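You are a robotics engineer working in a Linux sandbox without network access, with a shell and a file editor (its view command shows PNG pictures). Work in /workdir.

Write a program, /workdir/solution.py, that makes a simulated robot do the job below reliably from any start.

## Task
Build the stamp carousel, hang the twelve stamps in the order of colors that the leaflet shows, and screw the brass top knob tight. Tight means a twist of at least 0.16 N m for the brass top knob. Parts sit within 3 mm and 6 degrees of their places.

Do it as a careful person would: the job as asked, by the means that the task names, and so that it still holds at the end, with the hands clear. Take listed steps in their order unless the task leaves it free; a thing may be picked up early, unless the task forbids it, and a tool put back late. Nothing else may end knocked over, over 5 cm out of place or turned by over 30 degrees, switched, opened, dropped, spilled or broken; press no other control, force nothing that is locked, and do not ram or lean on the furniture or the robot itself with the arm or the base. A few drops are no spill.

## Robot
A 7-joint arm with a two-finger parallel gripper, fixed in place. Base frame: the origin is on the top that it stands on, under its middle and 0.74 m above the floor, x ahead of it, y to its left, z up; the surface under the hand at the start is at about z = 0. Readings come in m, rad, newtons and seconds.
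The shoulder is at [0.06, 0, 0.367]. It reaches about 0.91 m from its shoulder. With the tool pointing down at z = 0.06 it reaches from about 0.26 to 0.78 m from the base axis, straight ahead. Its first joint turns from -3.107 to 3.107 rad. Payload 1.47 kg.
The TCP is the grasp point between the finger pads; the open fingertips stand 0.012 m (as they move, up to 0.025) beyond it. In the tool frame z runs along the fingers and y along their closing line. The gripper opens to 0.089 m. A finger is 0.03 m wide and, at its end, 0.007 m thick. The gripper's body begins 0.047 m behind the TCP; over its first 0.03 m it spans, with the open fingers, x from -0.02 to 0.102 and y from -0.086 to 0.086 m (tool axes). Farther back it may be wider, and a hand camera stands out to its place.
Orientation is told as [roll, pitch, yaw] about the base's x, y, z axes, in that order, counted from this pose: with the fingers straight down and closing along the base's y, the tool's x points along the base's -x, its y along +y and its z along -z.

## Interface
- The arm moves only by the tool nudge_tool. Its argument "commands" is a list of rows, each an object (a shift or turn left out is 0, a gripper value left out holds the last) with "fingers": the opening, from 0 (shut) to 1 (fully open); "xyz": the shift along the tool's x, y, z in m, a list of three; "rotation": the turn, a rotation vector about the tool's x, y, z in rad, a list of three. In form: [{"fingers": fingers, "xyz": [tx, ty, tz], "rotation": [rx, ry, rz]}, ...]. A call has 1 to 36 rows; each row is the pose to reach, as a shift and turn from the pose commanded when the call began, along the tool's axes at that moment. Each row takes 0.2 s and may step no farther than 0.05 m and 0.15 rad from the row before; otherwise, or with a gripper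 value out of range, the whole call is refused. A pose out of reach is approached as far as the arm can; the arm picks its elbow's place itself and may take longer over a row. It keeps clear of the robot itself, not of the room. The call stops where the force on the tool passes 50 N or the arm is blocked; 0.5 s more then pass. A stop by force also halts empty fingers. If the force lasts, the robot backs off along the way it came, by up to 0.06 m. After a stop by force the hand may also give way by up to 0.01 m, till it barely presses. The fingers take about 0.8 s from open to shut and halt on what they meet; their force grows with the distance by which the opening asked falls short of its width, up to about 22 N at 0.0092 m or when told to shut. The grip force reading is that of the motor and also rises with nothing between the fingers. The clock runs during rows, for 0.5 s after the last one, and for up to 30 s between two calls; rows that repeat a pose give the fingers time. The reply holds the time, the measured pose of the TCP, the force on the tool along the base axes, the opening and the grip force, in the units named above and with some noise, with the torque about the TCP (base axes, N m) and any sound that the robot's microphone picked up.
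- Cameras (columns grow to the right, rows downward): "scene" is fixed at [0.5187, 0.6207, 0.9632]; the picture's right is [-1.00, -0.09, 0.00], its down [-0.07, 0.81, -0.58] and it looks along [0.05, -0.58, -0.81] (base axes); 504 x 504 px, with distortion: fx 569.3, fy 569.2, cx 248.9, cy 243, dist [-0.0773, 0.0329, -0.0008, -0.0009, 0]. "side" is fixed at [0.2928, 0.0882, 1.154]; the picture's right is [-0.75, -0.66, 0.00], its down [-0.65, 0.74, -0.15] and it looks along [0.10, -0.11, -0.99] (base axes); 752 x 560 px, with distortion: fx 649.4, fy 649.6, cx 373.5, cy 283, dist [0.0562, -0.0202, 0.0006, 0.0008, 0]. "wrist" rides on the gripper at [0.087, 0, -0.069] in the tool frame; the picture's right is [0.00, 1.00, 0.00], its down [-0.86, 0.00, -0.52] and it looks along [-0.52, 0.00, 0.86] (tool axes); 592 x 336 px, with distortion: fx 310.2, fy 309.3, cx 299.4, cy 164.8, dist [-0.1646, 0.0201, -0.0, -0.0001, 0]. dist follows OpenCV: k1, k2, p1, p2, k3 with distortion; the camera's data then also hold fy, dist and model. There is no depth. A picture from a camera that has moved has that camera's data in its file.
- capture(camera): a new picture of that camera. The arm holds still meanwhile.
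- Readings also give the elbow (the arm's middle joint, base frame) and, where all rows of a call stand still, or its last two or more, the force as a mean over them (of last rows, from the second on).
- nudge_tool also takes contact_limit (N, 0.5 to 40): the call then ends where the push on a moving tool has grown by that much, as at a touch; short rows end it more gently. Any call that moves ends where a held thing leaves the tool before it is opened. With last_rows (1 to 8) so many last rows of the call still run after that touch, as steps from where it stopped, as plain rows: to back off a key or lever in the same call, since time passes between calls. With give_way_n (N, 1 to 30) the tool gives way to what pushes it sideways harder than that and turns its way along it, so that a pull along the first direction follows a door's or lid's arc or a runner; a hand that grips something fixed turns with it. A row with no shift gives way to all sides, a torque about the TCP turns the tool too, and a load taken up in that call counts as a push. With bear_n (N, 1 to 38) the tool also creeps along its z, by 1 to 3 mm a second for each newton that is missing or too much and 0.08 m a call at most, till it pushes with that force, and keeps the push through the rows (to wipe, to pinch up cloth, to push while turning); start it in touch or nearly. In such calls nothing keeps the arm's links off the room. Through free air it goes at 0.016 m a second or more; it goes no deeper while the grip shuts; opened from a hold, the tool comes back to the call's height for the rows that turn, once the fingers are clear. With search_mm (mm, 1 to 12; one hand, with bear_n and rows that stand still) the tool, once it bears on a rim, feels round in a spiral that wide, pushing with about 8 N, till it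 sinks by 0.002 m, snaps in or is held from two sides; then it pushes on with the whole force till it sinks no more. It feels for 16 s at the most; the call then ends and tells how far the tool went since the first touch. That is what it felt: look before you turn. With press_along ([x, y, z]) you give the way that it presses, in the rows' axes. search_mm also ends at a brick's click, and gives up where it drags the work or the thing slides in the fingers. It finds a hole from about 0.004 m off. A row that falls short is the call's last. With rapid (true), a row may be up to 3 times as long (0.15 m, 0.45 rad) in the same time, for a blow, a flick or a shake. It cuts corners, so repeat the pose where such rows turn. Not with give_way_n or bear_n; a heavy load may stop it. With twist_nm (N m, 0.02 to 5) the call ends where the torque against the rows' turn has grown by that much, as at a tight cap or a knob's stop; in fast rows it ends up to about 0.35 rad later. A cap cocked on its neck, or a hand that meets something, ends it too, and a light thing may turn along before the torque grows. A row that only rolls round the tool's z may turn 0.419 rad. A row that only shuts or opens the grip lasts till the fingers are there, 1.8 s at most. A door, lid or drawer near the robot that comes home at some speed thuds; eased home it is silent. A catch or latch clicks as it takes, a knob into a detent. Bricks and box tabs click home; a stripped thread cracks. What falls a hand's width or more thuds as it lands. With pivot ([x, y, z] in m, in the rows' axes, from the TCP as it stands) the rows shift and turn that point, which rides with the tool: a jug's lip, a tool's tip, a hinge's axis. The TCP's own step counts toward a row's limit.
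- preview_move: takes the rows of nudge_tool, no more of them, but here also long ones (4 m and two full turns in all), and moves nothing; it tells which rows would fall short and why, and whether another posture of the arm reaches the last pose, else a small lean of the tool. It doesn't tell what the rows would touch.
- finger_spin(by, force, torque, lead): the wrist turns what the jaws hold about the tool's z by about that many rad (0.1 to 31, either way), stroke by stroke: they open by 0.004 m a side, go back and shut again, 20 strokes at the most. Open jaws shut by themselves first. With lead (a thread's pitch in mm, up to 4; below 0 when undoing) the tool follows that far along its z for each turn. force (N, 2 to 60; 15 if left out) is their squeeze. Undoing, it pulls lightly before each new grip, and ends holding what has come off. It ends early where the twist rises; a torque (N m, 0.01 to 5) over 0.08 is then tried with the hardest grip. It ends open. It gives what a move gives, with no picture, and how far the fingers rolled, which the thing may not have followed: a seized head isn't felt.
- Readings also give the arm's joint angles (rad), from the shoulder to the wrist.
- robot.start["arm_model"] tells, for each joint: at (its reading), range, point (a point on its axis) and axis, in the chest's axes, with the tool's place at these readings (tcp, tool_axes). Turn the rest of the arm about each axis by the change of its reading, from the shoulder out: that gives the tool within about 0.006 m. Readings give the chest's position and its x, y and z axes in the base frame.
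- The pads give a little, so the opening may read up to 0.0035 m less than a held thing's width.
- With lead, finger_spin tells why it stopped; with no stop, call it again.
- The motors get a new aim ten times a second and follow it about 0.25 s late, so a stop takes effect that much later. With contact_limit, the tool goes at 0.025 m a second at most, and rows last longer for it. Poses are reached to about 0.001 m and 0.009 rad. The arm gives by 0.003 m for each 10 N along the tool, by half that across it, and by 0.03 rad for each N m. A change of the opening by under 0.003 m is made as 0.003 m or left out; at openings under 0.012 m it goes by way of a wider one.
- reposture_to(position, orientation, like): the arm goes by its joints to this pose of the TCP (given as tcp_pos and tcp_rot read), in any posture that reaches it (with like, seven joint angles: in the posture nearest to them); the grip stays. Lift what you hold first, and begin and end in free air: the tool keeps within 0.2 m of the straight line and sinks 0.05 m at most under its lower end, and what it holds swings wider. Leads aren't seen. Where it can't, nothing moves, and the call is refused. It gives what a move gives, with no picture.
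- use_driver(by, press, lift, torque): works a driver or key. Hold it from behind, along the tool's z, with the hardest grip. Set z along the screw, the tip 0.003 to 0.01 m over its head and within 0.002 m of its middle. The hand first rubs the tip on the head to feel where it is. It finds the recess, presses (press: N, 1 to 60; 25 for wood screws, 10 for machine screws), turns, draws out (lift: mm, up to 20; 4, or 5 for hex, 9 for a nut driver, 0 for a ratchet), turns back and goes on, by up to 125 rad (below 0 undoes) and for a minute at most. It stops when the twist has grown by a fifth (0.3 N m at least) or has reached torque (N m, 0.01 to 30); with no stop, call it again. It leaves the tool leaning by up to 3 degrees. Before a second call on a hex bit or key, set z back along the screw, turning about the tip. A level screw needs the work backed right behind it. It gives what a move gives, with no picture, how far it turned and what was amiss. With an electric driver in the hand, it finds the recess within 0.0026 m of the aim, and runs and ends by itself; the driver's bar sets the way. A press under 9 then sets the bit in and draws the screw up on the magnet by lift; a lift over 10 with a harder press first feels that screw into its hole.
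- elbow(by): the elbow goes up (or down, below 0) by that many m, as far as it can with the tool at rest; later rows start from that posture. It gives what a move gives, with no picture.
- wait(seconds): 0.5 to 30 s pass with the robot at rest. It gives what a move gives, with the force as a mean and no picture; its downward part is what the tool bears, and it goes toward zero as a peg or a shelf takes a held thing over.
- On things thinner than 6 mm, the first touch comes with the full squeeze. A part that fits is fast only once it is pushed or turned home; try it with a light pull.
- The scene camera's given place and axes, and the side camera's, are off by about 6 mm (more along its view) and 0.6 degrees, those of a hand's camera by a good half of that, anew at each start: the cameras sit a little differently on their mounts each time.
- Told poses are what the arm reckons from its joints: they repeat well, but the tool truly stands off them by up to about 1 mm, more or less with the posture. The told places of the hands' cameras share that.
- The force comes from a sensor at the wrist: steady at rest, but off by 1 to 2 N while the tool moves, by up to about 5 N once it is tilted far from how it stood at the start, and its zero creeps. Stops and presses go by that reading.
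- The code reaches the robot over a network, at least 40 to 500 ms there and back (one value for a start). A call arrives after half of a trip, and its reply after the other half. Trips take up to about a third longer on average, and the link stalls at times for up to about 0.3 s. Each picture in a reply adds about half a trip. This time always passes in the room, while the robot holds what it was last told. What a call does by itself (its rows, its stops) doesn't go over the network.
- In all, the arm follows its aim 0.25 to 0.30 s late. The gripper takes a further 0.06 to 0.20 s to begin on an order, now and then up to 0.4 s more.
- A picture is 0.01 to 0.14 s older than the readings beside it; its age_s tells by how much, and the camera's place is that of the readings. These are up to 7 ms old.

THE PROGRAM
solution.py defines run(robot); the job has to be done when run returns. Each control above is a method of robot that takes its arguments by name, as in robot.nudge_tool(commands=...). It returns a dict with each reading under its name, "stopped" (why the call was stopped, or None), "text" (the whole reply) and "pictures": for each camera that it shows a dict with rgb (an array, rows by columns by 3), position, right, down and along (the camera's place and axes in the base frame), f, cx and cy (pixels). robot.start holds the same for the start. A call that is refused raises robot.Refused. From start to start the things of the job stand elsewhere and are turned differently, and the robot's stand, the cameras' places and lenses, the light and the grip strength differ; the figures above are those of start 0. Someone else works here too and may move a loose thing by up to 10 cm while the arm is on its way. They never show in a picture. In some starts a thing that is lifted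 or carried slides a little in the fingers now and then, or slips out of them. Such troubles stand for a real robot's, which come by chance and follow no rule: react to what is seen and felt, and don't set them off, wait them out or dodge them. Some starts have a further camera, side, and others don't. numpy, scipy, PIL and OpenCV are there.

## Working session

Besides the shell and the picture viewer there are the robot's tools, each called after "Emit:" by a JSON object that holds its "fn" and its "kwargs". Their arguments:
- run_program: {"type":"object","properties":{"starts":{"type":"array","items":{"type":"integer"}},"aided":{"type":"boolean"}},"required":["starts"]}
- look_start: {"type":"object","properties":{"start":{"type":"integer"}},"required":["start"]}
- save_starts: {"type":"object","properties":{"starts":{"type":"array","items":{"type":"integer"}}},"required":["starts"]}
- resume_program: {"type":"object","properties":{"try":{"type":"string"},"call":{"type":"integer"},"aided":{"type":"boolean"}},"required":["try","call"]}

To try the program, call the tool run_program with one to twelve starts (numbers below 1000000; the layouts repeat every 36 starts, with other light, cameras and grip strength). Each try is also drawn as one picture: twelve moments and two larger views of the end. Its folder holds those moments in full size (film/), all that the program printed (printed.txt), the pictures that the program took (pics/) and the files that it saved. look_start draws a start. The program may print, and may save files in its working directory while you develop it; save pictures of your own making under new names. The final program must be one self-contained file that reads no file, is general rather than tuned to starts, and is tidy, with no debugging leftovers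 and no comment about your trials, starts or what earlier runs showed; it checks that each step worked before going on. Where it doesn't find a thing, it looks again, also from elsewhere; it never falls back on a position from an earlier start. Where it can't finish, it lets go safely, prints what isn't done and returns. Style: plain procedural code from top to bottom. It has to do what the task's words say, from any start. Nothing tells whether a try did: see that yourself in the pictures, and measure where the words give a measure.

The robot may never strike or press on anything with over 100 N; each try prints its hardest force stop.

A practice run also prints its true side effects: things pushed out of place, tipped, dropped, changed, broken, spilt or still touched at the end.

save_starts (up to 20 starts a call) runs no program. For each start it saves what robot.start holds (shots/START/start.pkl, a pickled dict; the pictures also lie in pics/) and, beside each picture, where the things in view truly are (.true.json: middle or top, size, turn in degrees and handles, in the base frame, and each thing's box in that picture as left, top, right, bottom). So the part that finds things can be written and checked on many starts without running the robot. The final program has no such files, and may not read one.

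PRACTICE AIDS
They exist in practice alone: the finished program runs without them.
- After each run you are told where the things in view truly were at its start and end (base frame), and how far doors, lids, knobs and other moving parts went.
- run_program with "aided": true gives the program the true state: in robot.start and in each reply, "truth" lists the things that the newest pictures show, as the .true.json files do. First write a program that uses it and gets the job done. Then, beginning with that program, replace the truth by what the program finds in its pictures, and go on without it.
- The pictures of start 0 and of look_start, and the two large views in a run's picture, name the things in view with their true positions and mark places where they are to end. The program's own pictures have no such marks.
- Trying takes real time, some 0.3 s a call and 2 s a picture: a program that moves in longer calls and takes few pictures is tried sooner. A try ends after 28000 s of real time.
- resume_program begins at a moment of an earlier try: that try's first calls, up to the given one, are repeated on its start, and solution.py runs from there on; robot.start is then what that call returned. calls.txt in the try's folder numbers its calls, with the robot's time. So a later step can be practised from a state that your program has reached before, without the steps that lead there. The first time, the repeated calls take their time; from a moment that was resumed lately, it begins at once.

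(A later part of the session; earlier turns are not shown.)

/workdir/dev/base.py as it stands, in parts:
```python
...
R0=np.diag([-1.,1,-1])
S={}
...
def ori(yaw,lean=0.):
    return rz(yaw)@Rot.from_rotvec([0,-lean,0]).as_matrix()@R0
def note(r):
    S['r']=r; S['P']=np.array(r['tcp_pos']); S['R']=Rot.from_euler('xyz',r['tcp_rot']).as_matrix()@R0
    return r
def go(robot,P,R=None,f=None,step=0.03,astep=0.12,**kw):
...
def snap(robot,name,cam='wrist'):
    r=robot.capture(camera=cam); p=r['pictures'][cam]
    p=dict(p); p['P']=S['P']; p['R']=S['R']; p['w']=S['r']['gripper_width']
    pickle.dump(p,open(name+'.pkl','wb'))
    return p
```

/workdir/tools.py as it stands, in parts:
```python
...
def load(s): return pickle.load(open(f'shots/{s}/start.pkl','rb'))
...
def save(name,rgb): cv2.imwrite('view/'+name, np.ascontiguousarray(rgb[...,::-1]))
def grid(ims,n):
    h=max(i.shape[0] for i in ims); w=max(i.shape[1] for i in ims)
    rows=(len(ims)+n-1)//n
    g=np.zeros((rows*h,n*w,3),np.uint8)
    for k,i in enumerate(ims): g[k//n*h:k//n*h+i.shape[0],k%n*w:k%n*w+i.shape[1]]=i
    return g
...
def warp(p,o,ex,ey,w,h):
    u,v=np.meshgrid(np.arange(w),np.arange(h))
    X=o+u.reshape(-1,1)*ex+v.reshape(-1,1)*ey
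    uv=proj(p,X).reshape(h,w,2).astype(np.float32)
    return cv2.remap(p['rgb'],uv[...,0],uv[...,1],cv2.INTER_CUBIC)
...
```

```bash
cd /workdir; head -30 runs/004_start0/printed.txt; python3 -c "
from tools import *
L=lambda n: pickle.load(open(f'runs/004_start0/{n}.pkl','rb'))['rgb']
save('a.png',grid([cv2.resize(L(n),None,fx=1.5,fy=1.5,interpolation=cv2.INTER_CUBIC) for n in ['rodtip','p12','p11','dish','short','knob','grey','base']],2))
"
```

```text
go [0.3263 0.2122 0.3488] err [ 0.     -0.0005 -0.0002] [ 0.    -0.002  0.002] F [0.0, 0.0, -0.1] w 0.0888 t 1.4 None [] q [0.843, -0.464, -0.148, 2.416, -0.072, 1.185, -2.405]
time: 3.4
tcp_pos: [0.3994, 0.1007, 0.3496]
tcp_rot: [0.0, 0.0, 0.0]
contact_force: [-0.3, 0.1, 0.3]
moment: [-0.01, -0.04, 0.02]
gripper_width: 0.0888
gripper_force: 0.1
joint angles: [0.717, -0.44, -0.374, 2.37, -0.169, 1.19, -2.702]
elbow: [0.0121, -0.067, 0.653]
chest position: [-0.0001, 0.0001, 0.3671]
chest axes: [[1.0, 0.0, 0.0], [0.0, 1.0, 0.0], [0.0, 0.0, 1.0]]
go [ 0.446  -0.0036  0.2704] err [-0.0003  0.0001  0.0002] [-0.0022  0.0059  0.0011] F [-0.1, -0.2, -0.4] w 0.0888 t 6.0 None [] q [-0.016, -0.468, 0.03, 2.857, -2.264, 0.33, -0.668]
go [ 0.4457 -0.0035  0.4206] err [-0.0002 -0.0013 -0.0003] [ 0.0005 -0.0075 -0.0028] F [0.2, -0.3, 0.1] w 0.0888 t 8.6 None [] q [0.049, -0.89, -0.054, 2.869, -1.04, 0.335, -1.99]
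go [ 0.35 -0.2   0.35] err [-0.0003  0.      0.0005] [0.0015 0.0042 0.0014] F [0.0, -0.1, 0.1] w 0.0888 t 11.2 None [] q [0.264, -0.572, -0.726, 2.356, -0.387, 1.262, -2.597]
go [ 0.2675 -0.4335  0.1431] err [ 0.0009 -0.0002 -0.0011] [0.0035 0.0007 0.0039] F [0.4, 0.0, 0.1] w 0.0888 t 14.2 None [] q [0.833, -0.604, -2.082, 2.353, -1.084, 0.396, -2.749]
go [ 0.3378 -0.3623  0.1431] err [ 0.001  -0.0001  0.0007] [-0.007  -0.0014 -0.0028] F [-0.1, 0.0, -0.1] w 0.0888 t 16.6 None [] q [1.03, -0.482, -2.086, 2.445, -1.162, 0.337, -2.419]
go [ 0.35 -0.2   0.35] err [-0.0006 -0.0003  0.0009] [ 0.0013 -0.0057  0.0014] F [0.0, 0.1, 0.1] w 0.0888 t 19.1 None [] q [0.408, -0.667, -0.826, 2.354, -0.487, 1.304, -2.506]
go [0.5  0.1  0.35] err [ 0.0006 -0.0008  0.0001] [ 0.     0.005 -0.004] F [0.1, 0.3, 0.1] w 0.0888 t 22.3 None [] q [0.969, -0.096, -0.723, 2.053, -0.066, 1.166, -2.862]
go [0.612 0.064 0.069] err [-0.0057  0.0039  0.0299] [ 0.0077  0.04   -0.0021] F [-0.1, -0.2, -0.2] w 0.0888 t 25.2 stopped in row 11: the arm was blocked (hand on something outside); the commanded pose is now the measured one [] q [0.365, 0.588, -0.246, 2.339, -0.115, -0.326, -2.82]
go [0.639 0.292 0.074] err [-0.0302 -0.2076  0.022 ] [ 0.006   0.041  -0.0052] F [-0.6, 0.2, -1.0] w 0.0888 t 26.4 stopped in row 3: the arm was blocked (hand on something outside); the commanded pose is now the measured one [] q [0.433, 0.607, -0.272, 2.318, -0.077, -0.314, -2.803]
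go [0.6991 0.3306 0.074 ] err [0.006  0.0001 0.012 ] [ 0.0062 -0.0117 -0.0029] F [-0.4, 0.3, -0.1] w 0.0888 t 29.0 None [] q [0.949, 1.08, -0.538, 1.504, 0.077, 0.199, -2.332]
go [0.5  0.2  0.35] err [-0.001  -0.0001 -0.0012] [ 0.002 -0.011  0.002] F [0.1, 0.0, -0.3] w 0.0888 t 32.3 None [] q [0.86, 0.023, -0.436, 1.957, 0.009, 1.155, -2.723]
go [0.35 0.   0.35] err [ 0.0013 -0.0002  0.0016] [0.0004 0.0045 0.006 ] F [-0.1, 0.0, 0.1] w 0.0888 t 35.9 None [] q [0.51, -0.707, -0.408, 2.525, -0.271, 1.295, -1.679]
go [ 0.33 -0.1   0.25] err [-0.0009 -0.0001 -0.0004] [-0.0009  0.004  -0.011 ] F [-0.2, 0.1, 0.2] w 0.0888 t 37.6 None [] q [0.251, -0.646, -0.604, 2.754, -0.426, 0.99, -1.538]
go [ 0.3113 -0.0825  0.1086] err [0.0006 0.0005 0.0007] [ 0.0029 -0.0027  0.0094] F [0.0, 0.1, -0.1] w 0.0888 t 39.2 None [] q [0.133, -0.047, -0.225, 2.894, -1.148, 0.56, -0.572]
go [ 0.3119 -0.082   0.2593] err [-0.0004  0.0002  0.    ] [-0.004  -0.0008  0.0005] F [0.1, 0.0, -0.2] w 0.0888 t 41.0 None [] q [0.271, -0.672, -0.197, 2.854, -0.695, 1.134, -1.068]
go [0.35 0.   0.35] err [ 0.0011 -0.0005  0.0005] [-0.0033  0.003  -0.006 ] F [0.2, 0.0, -0.1] w 0.0888 t 42.9 None [] q [0.531, -0.714, -0.424, 2.527, -0.286, 1.297, -1.655]
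go [0.35 0.1  0.35] err [-0.0017 -0.0006 -0.0001] [ 0.0035 -0.0008 -0.    ] F [0.2, 0.0, 0.1] w 0.0888 t 45.1 None [] q [0.742, -0.632, -0.34, 2.503, -0.206, 1.246, -1.813]
go [0.3635 0.0778 0.0594] err [ 0.0016  0.     -0.0007] [ 0.0007  0.0007 -0.003 ] F [-0.2, -0.2, 0.1] w 0.0888 t 47.9 None [] q [0.525, 0.284, -0.141, 2.69, -1.625, 0.422, -0.358]
```

View /workdir/runs/004_start0/film.png

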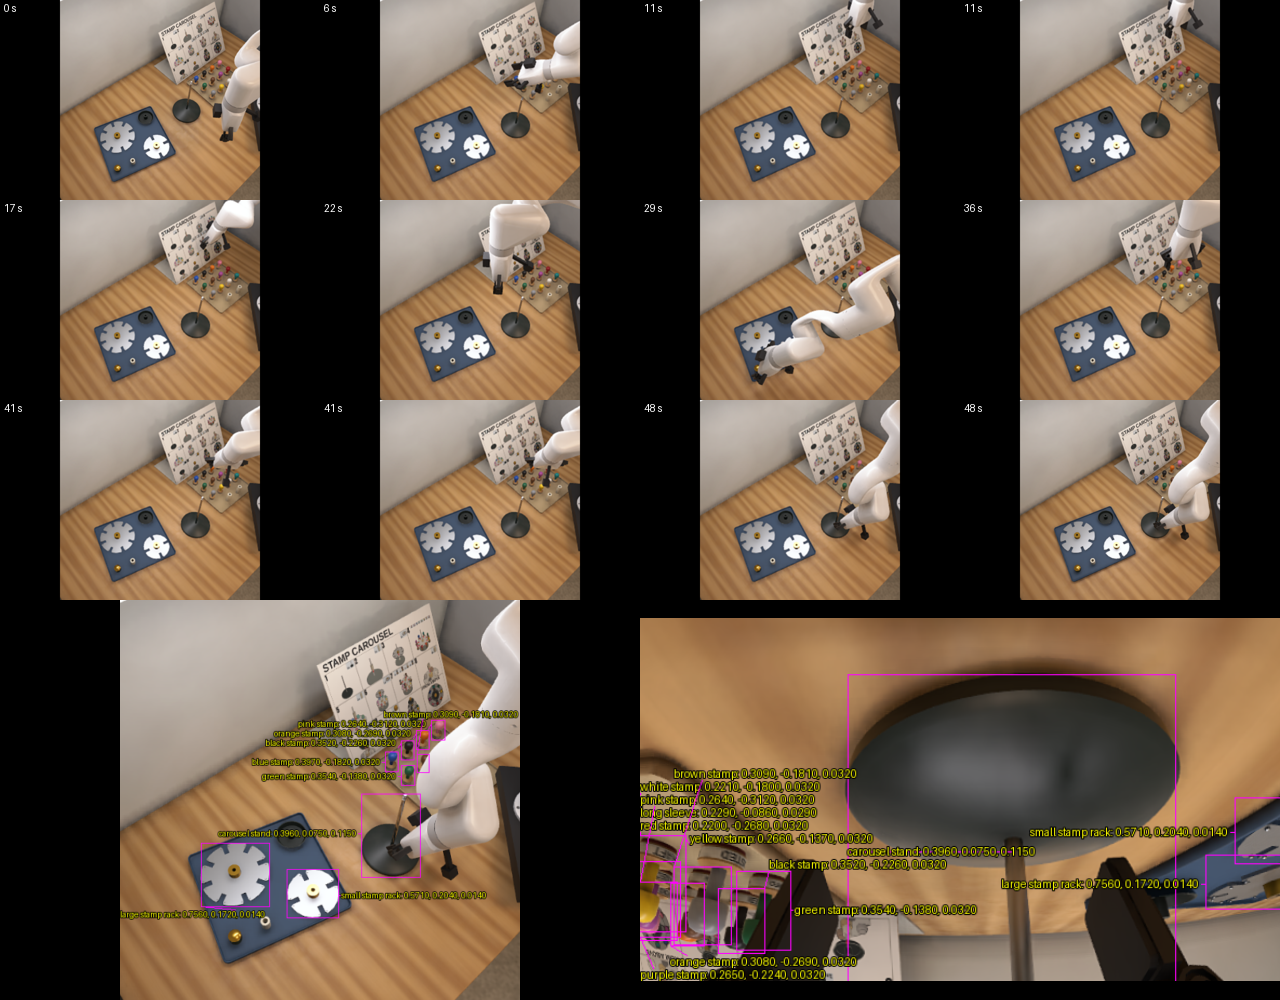

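View /workdir/view/a.png

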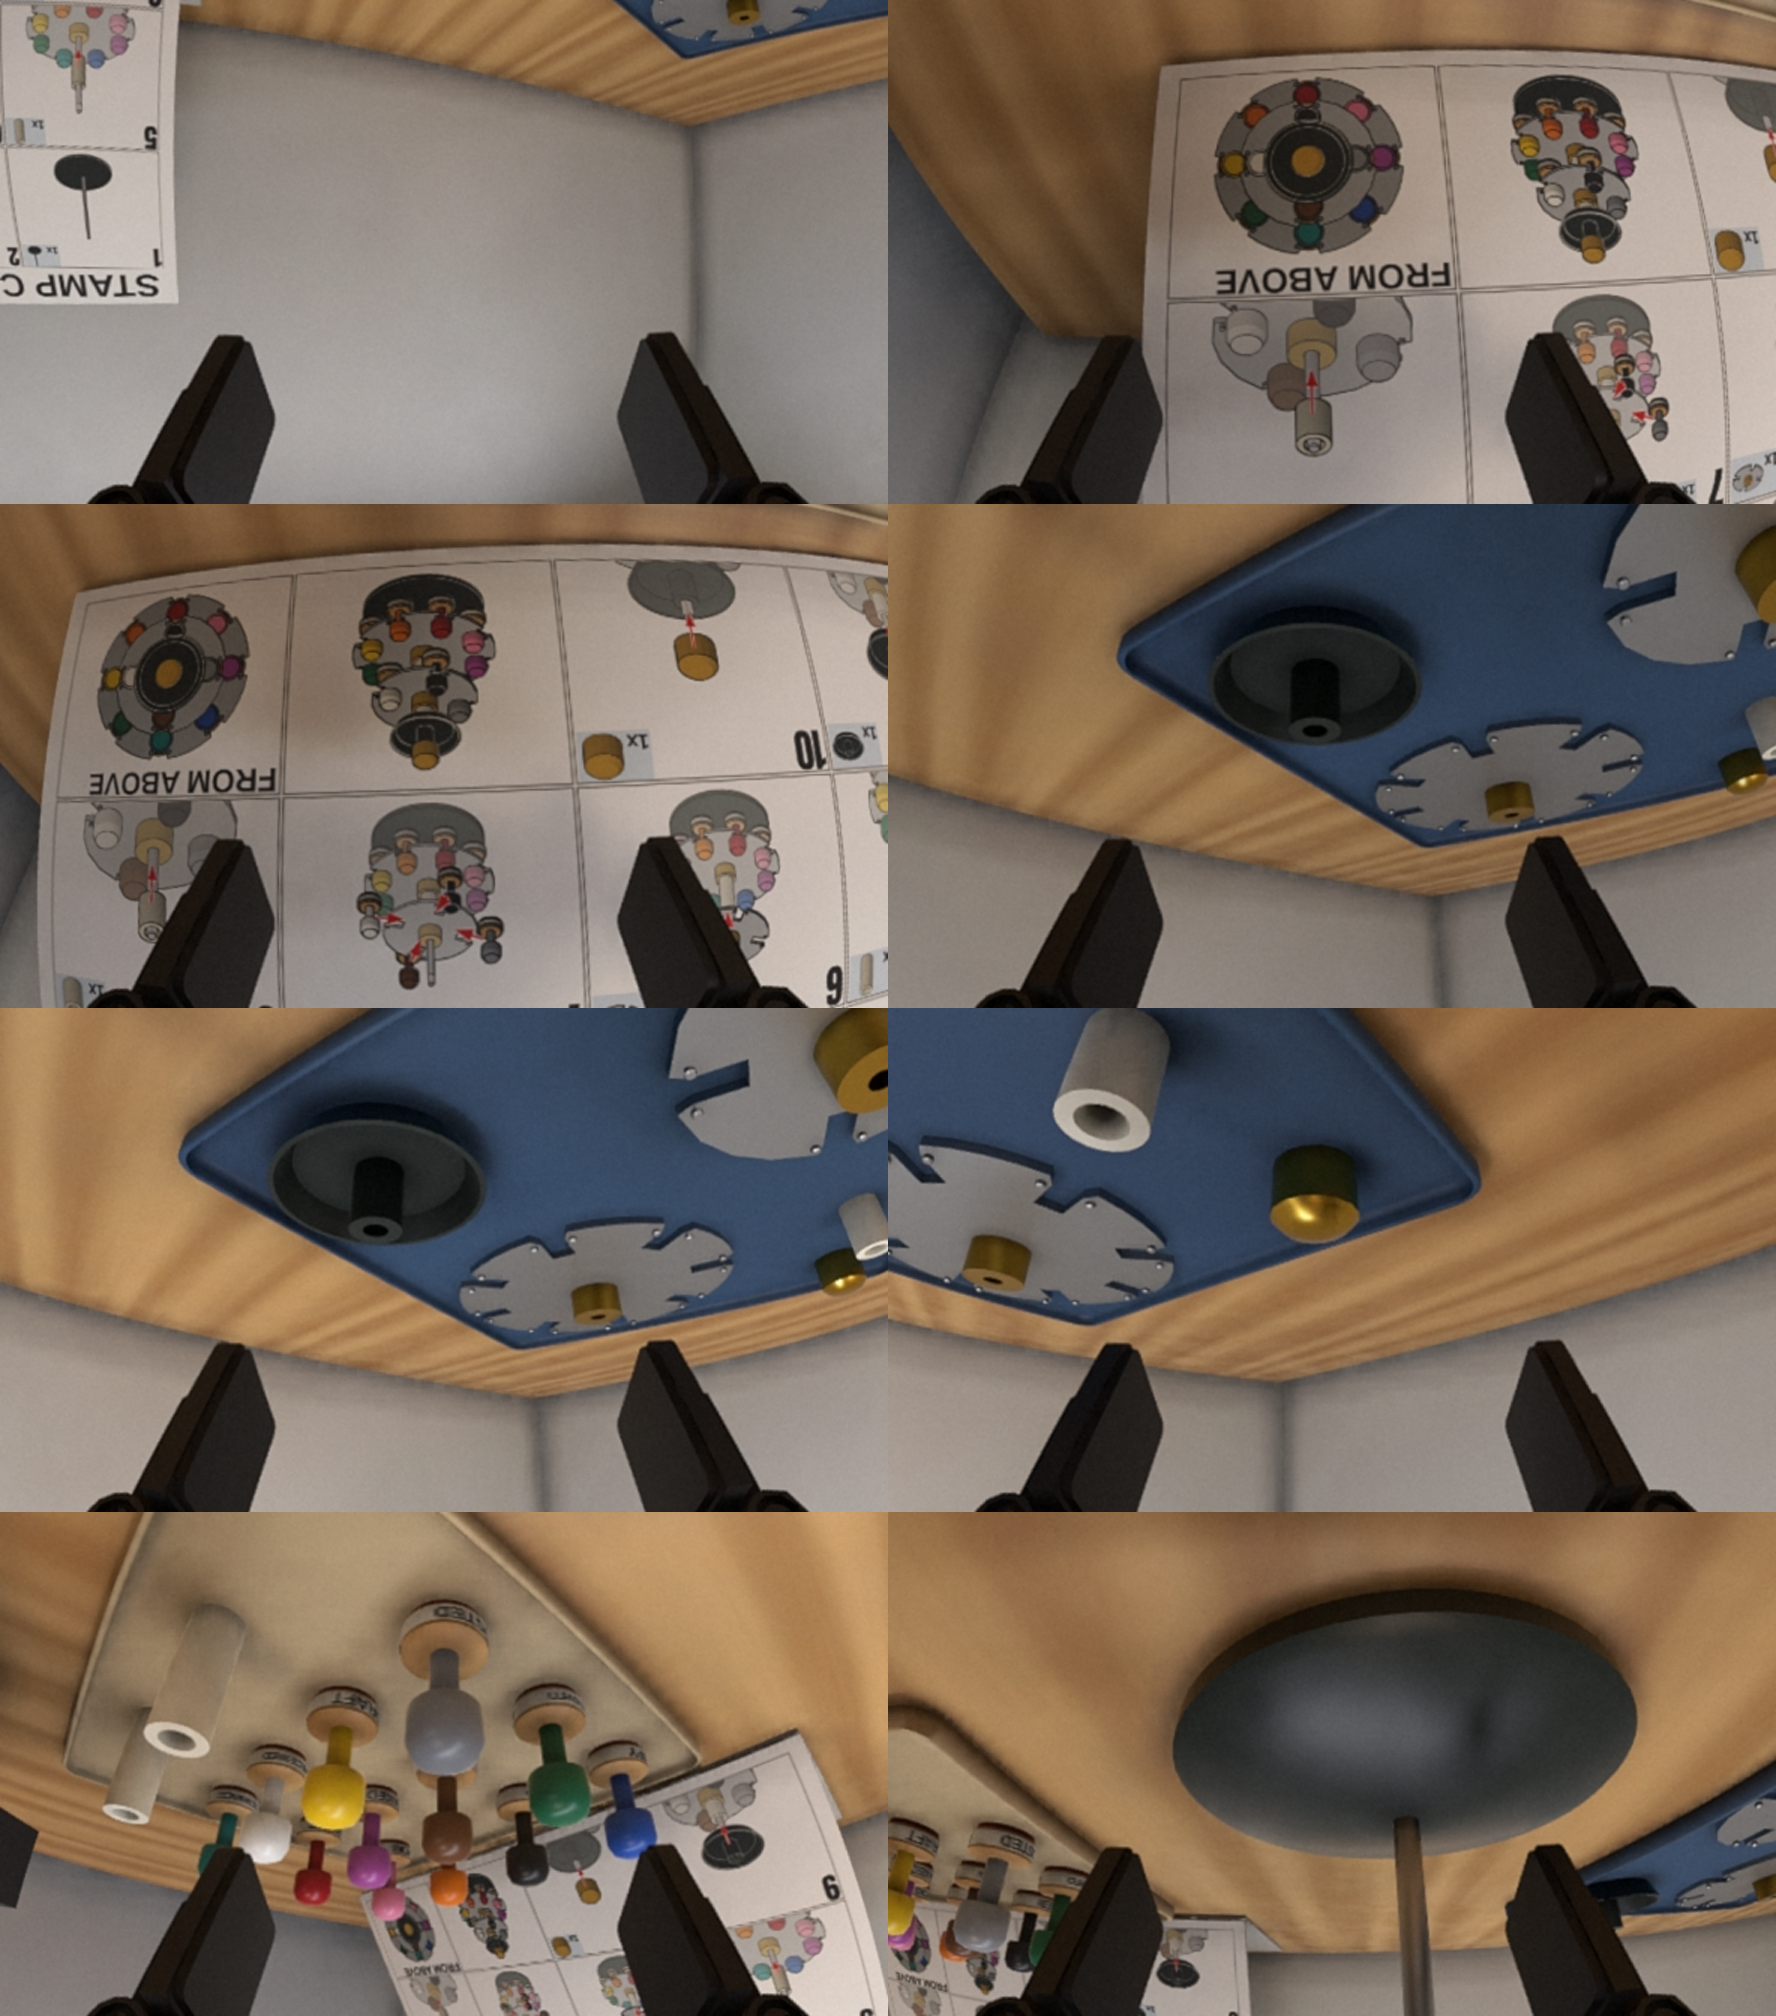

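```bash
cd /workdir; cp dev/base.py solution.py; cat >> solution.py <<'E'
def run(robot):
    note(robot.start)
    sc=robot.start['pictures']['scene']; C=np.array(sc['position']); al=np.array(sc['along'])
    go(robot,S['P']+[0,0,0.15])
    c=C+al*0.45
    # tool y along the view, tool z along picture's right/down mix
    z=np.array(sc['down'])*0.0-np.array(sc['right']); z/=np.linalg.norm(z)
    for name,y in [('y1',al),('x1',np.cross(z,al))]:
        y=y-z*(y@z); y/=np.linalg.norm(y); x=np.cross(y,z); R=np.c_[x,y,z]
        P=c+z*0.07
        e=Rot.from_matrix(R@R0.T).as_euler('xyz')
        try:
            r=note(robot.reposture_to(position=list(map(float,P)),orientation=list(map(float,e)))); print(r['text'])
        except robot.Refused as ex:
            print('refused',ex); continue
        for f in (1,0.25,0.0):
            note(robot.nudge_tool(commands=[dict(fingers=f)])); print(S['r']['gripper_width'],S['r']['gripper_force'],S['r']['time'])
            snap(robot,f'{name}_{f}','scene'); snap(robot,f'w{name}_{f}')
    note(robot.reposture_to(position=[0.45,0.2,0.42],orientation=[0,0,0.4],like=[0.4,0,0,1.9,0,1.2,-3.0])); print(S['r']['text'])
    r=note(robot.elbow(by=0.2)); print(r['text'])
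    go(robot,[0.70,0.45,0.30],ori(0.6,0.5),f=1)
    r=note(robot.elbow(by=0.2)); print(r['text'])
    p=snap(robot,'arm_side','side'); p=snap(robot,'arm_scene','scene')
    go(robot,[0.70,0.45,0.10],ori(0.6,0.5))
    r=note(robot.elbow(by=0.2)); print(r['text'])
    p=snap(robot,'arm_side2','side'); p=snap(robot,'arm_scene2','scene')
    print(robot.preview_move(commands=[dict(xyz=[-0.05,0,0.05]),dict(xyz=[-0.1,0,0.1])]))
E
```

```text
(no output)
```

Emit:
{"fn": "run_program", "kwargs": {"starts": [0]}}

```text
start 0: the program ran to its end; ended at 37 s after 32 calls; force stops 0; side effects: none; picture: runs/005_start0/film.png
truly, at the start (base frame, m): carousel stand middle [0.441, -0.002, 0.115], turned -99.0 degrees; long sleeve middle [0.229, -0.086, 0.029], turned -136.0 degrees; large stamp rack middle [0.756, 0.172, 0.014], turned -149.0 degrees; red stamp middle [0.22, -0.268, 0.032], turned -136.0 degrees; orange stamp middle [0.308, -0.269, 0.032], turned -136.0 degrees; yellow stamp middle [0.266, -0.137, 0.032], turned -136.0 degrees; green stamp middle [0.354, -0.138, 0.032], turned -136.0 degrees; teal stamp middle [0.177, -0.223, 0.032], turned -136.0 degrees; blue stamp middle [0.397, -0.182, 0.032], turned -136.0 degrees; purple stamp middle [0.265, -0.224, 0.032], turned -136.0 degrees; pink stamp middle [0.264, -0.312, 0.032], turned -136.0 degrees; long sleeve middle [0.172, -0.142, 0.029], turned -136.0 degrees; small stamp rack middle [0.571, 0.204, 0.014], turned -149.0 degrees; black stamp middle [0.352, -0.226, 0.032], turned -136.0 degrees; white stamp middle [0.221, -0.18, 0.032], turned -136.0 degrees; brown stamp middle [0.309, -0.181, 0.032], turned -136.0 degrees
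truly, at the end (base frame, m): carousel stand middle [0.441, -0.002, 0.115], turned -99.0 degrees; long sleeve middle [0.229, -0.086, 0.029], turned -136.0 degrees; large stamp rack middle [0.756, 0.172, 0.014], turned -149.0 degrees; red stamp middle [0.22, -0.268, 0.032], turned -136.0 degrees; orange stamp middle [0.308, -0.269, 0.032], turned -136.0 degrees; yellow stamp middle [0.266, -0.137, 0.032], turned -136.0 degrees; green stamp middle [0.354, -0.138, 0.032], turned -136.0 degrees; teal stamp middle [0.177, -0.223, 0.032], turned -136.0 degrees; blue stamp middle [0.397, -0.182, 0.032], turned -136.0 degrees; purple stamp middle [0.265, -0.224, 0.032], turned -136.0 degrees; pink stamp middle [0.264, -0.312, 0.032], turned -136.0 degrees; long sleeve middle [0.172, -0.142, 0.029], turned -136.0 degrees; small stamp rack middle [0.571, 0.204, 0.014], turned -149.0 degrees; black stamp middle [0.352, -0.226, 0.032], turned -136.0 degrees; white stamp middle [0.221, -0.18, 0.032], turned -136.0 degrees; brown stamp middle [0.309, -0.181, 0.032], turned -136.0 degrees
.0001, 0.3671]
chest axes: [[1.0, 0.0, 0.0], [0.0, 1.0, 0.0], [0.0, 0.0, 1.0]]
0.0888 0.1 20.6
0.0224 0.1 22.5
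0.0 18.3 24.0
time: 27.2
tcp_pos: [0.4495, 0.1999, 0.4199]
tcp_rot: [-0.002, 0.002, 0.4]
contact_force: [0.0, -0.1, 0.0]
moment: [0.0, 0.0, 0.02]
gripper_width: 0.0
gripper_force: 17.9
joint angles: [0.552, -0.141, -0.072, 1.927, -0.01, 1.356, -3.058]
elbow: [0.071, 0.0019, 0.664]
chest position: [-0.0001, 0.0001, 0.3671]
chest axes: [[1.0, 0.0, 0.0], [0.0, 1.0, 0.0], [0.0, 0.0, 1.0]]
time: 28.1
tcp_pos: [0.4498, 0.1999, 0.4201]
tcp_rot: [-0.002, 0.0, 0.4]
contact_force: [0.2, 0.2, 0.3]
moment: [-0.03, 0.02, 0.02]
gripper_width: 0.0
gripper_force: 18.1
joint angles: [0.552, -0.14, -0.072, 1.927, -0.012, 1.356, -3.058]
elbow: [0.071, 0.0019, 0.664]
out of reach, approached as far as the arm can: row 1
chest position: [-0.0001, 0.0001, 0.3671]
chest axes: [[1.0, 0.0, 0.0], [0.0, 1.0, 0.0], [0.0, 0.0, 1.0]]
go [0.7  0.45 0.3 ] err [ 0.0002 -0.0003  0.0009] [ 0.0031  0.0033 -0.0006] F [0.1, -0.1, 0.3] w 0.0888 t 32.2 None [] q [0.527, 0.824, 0.141, 1.11, -0.15, 0.717, -3.054]
time: 33.1
tcp_pos: [0.7002, 0.4497, 0.3009]
tcp_rot: [0.005, -0.499, 0.597]
contact_force: [0.0, -0.1, 0.1]
moment: [0.01, 0.02, 0.03]
gripper_width: 0.0888
gripper_force: 0.0
joint angles: [0.527, 0.824, 0.141, 1.11, -0.15, 0.717, -3.054]
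elbow: [0.272, 0.1322, 0.5282]
out of reach, approached as far as the arm can: row 1
chest position: [-0.0001, 0.0001, 0.3671]
chest axes: [[1.0, 0.0, 0.0], [0.0, 1.0, 0.0], [0.0, 0.0, 1.0]]
go [0.7  0.45 0.1 ] err [ 0.0003  0.0003 -0.0001] [ 0.0017 -0.0025  0.001 ] F [-0.2, -0.3, -0.1] w 0.0888 t 35.5 None [] q [0.469, 1.147, 0.211, 1.136, -0.405, 0.386, -2.896]
time: 36.5
tcp_pos: [0.7005, 0.4502, 0.1004]
tcp_rot: [0.0, -0.503, 0.601]
contact_force: [0.1, -0.1, 0.2]
moment: [0.0, 0.03, 0.02]
gripper_width: 0.0888
gripper_force: 0.1
joint angles: [0.469, 1.147, 0.211, 1.138, -0.403, 0.386, -2.896]
elbow: [0.3121, 0.14, 0.441]
out of reach, approached as far as the arm can: row 1
chest position: [-0.0001, 0.0001, 0.3671]
chest axes: [[1.0, 0.0, 0.0], [0.0, 1.0, 0.0], [0.0, 0.0, 1.0]]
{'stopped': None, 'text': 'would fall short: row 1, 2 (row 1: joint 7 at its end (1 is at the shoulder); short by 0.026 m and 0.0 rad; no clear posture reaches the last pose from here)', 'would fall short': 'row 1, 2 (row 1: joint 7 at its end (1 is at the shoulder); short by 0.026 m and 0.0 rad; no clear posture reaches the last pose from here)', 'pictures': {}}
```

```bash
cd /workdir; cat runs/005_start0/printed.txt | cut -c1-400 | grep -v "^chest\|^moment\|^contact\|^gripper"
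```

```text
go [0.3263 0.2122 0.3988] err [-0.0004 -0.0004 -0.0002] [ 0.    -0.002  0.002] F [0.0, 0.1, 0.1] w 0.0888 t 1.6 None [] q [0.845, -0.48, -0.138, 2.286, -0.066, 1.332, -2.405]
time: 8.2
tcp_pos: [0.6109, 0.3656, 0.5974]
tcp_rot: [-1.575, 0.623, 1.654]
joint angles: [2.519, -0.442, -1.518, 1.866, -2.171, 1.056, 2.801]
elbow: [0.1899, -0.0289, 0.6331]
0.0888 0.0 9.1
0.0224 0.0 10.9
0.0 17.7 12.4
time: 18.6
tcp_pos: [0.6117, 0.3651, 0.597]
tcp_rot: [-1.574, -0.948, 1.66]
joint angles: [1.0, 0.049, -0.283, 1.819, -1.941, 0.684, -1.712]
elbow: [0.1068, 0.0459, 0.6568]
0.0888 0.1 20.6
0.0224 0.1 22.5
0.0 18.3 24.0
time: 27.2
tcp_pos: [0.4495, 0.1999, 0.4199]
tcp_rot: [-0.002, 0.002, 0.4]
joint angles: [0.552, -0.141, -0.072, 1.927, -0.01, 1.356, -3.058]
elbow: [0.071, 0.0019, 0.664]
time: 28.1
tcp_pos: [0.4498, 0.1999, 0.4201]
tcp_rot: [-0.002, 0.0, 0.4]
joint angles: [0.552, -0.14, -0.072, 1.927, -0.012, 1.356, -3.058]
elbow: [0.071, 0.0019, 0.664]
out of reach, approached as far as the arm can: row 1
go [0.7  0.45 0.3 ] err [ 0.0002 -0.0003  0.0009] [ 0.0031  0.0033 -0.0006] F [0.1, -0.1, 0.3] w 0.0888 t 32.2 None [] q [0.527, 0.824, 0.141, 1.11, -0.15, 0.717, -3.054]
time: 33.1
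tcp_pos: [0.7002, 0.4497, 0.3009]
tcp_rot: [0.005, -0.499, 0.597]
joint angles: [0.527, 0.824, 0.141, 1.11, -0.15, 0.717, -3.054]
elbow: [0.272, 0.1322, 0.5282]
out of reach, approached as far as the arm can: row 1
go [0.7  0.45 0.1 ] err [ 0.0003  0.0003 -0.0001] [ 0.0017 -0.0025  0.001 ] F [-0.2, -0.3, -0.1] w 0.0888 t 35.5 None [] q [0.469, 1.147, 0.211, 1.136, -0.405, 0.386, -2.896]
time: 36.5
tcp_pos: [0.7005, 0.4502, 0.1004]
tcp_rot: [0.0, -0.503, 0.601]
joint angles: [0.469, 1.147, 0.211, 1.138, -0.403, 0.386, -2.896]
elbow: [0.3121, 0.14, 0.441]
out of reach, approached as far as the arm can: row 1
{'stopped': None, 'text': 'would fall short: row 1, 2 (row 1: joint 7 at its end (1 is at the shoulder); short by 0.026 m and 0.0 rad; no clear posture reaches the last pose from here)', 'would fall short': 'row 1, 2 (row 1: joint 7 at its end (1 is at the shoulder); short by 0.026 m and 0.0 rad; no clear posture reaches the last pose from here)', 'pictures': {}}
```

```bash
cd /workdir; python3 -c "
from tools import *
L=lambda n: pickle.load(open(f'runs/005_start0/{n}.pkl','rb'))
ims=[]
for n,ax in (('y1',0),('x1',1)):
  for f in (1,0.25,0.0):
    p=L(f'{n}_{f}');R=p['R'];res=0.0005
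    im=warp(p,p['P']-R[:,ax]*0.15-R[:,2]*0.26,R[:,ax]*res,R[:,2]*res,600,620)
    for k in range(0,620,40):
        im[k,::5]=(255,0,0) if k==520 else (0,255,0)
    for k in range(20,600,40):
        im[::5,k]=(255,0,0) if k==300 else (0,255,0)
    ims.append(im)
save('a.png',grid(ims,3))
save('b.png',grid([L('arm_side')['rgb'],L('arm_side2')['rgb'],L('arm_scene')['rgb'],L('arm_scene2')['rgb'],L('wy1_0.25')['rgb'],L('wy1_0.0')['rgb']],2))
"
```

```text
(no output)
```

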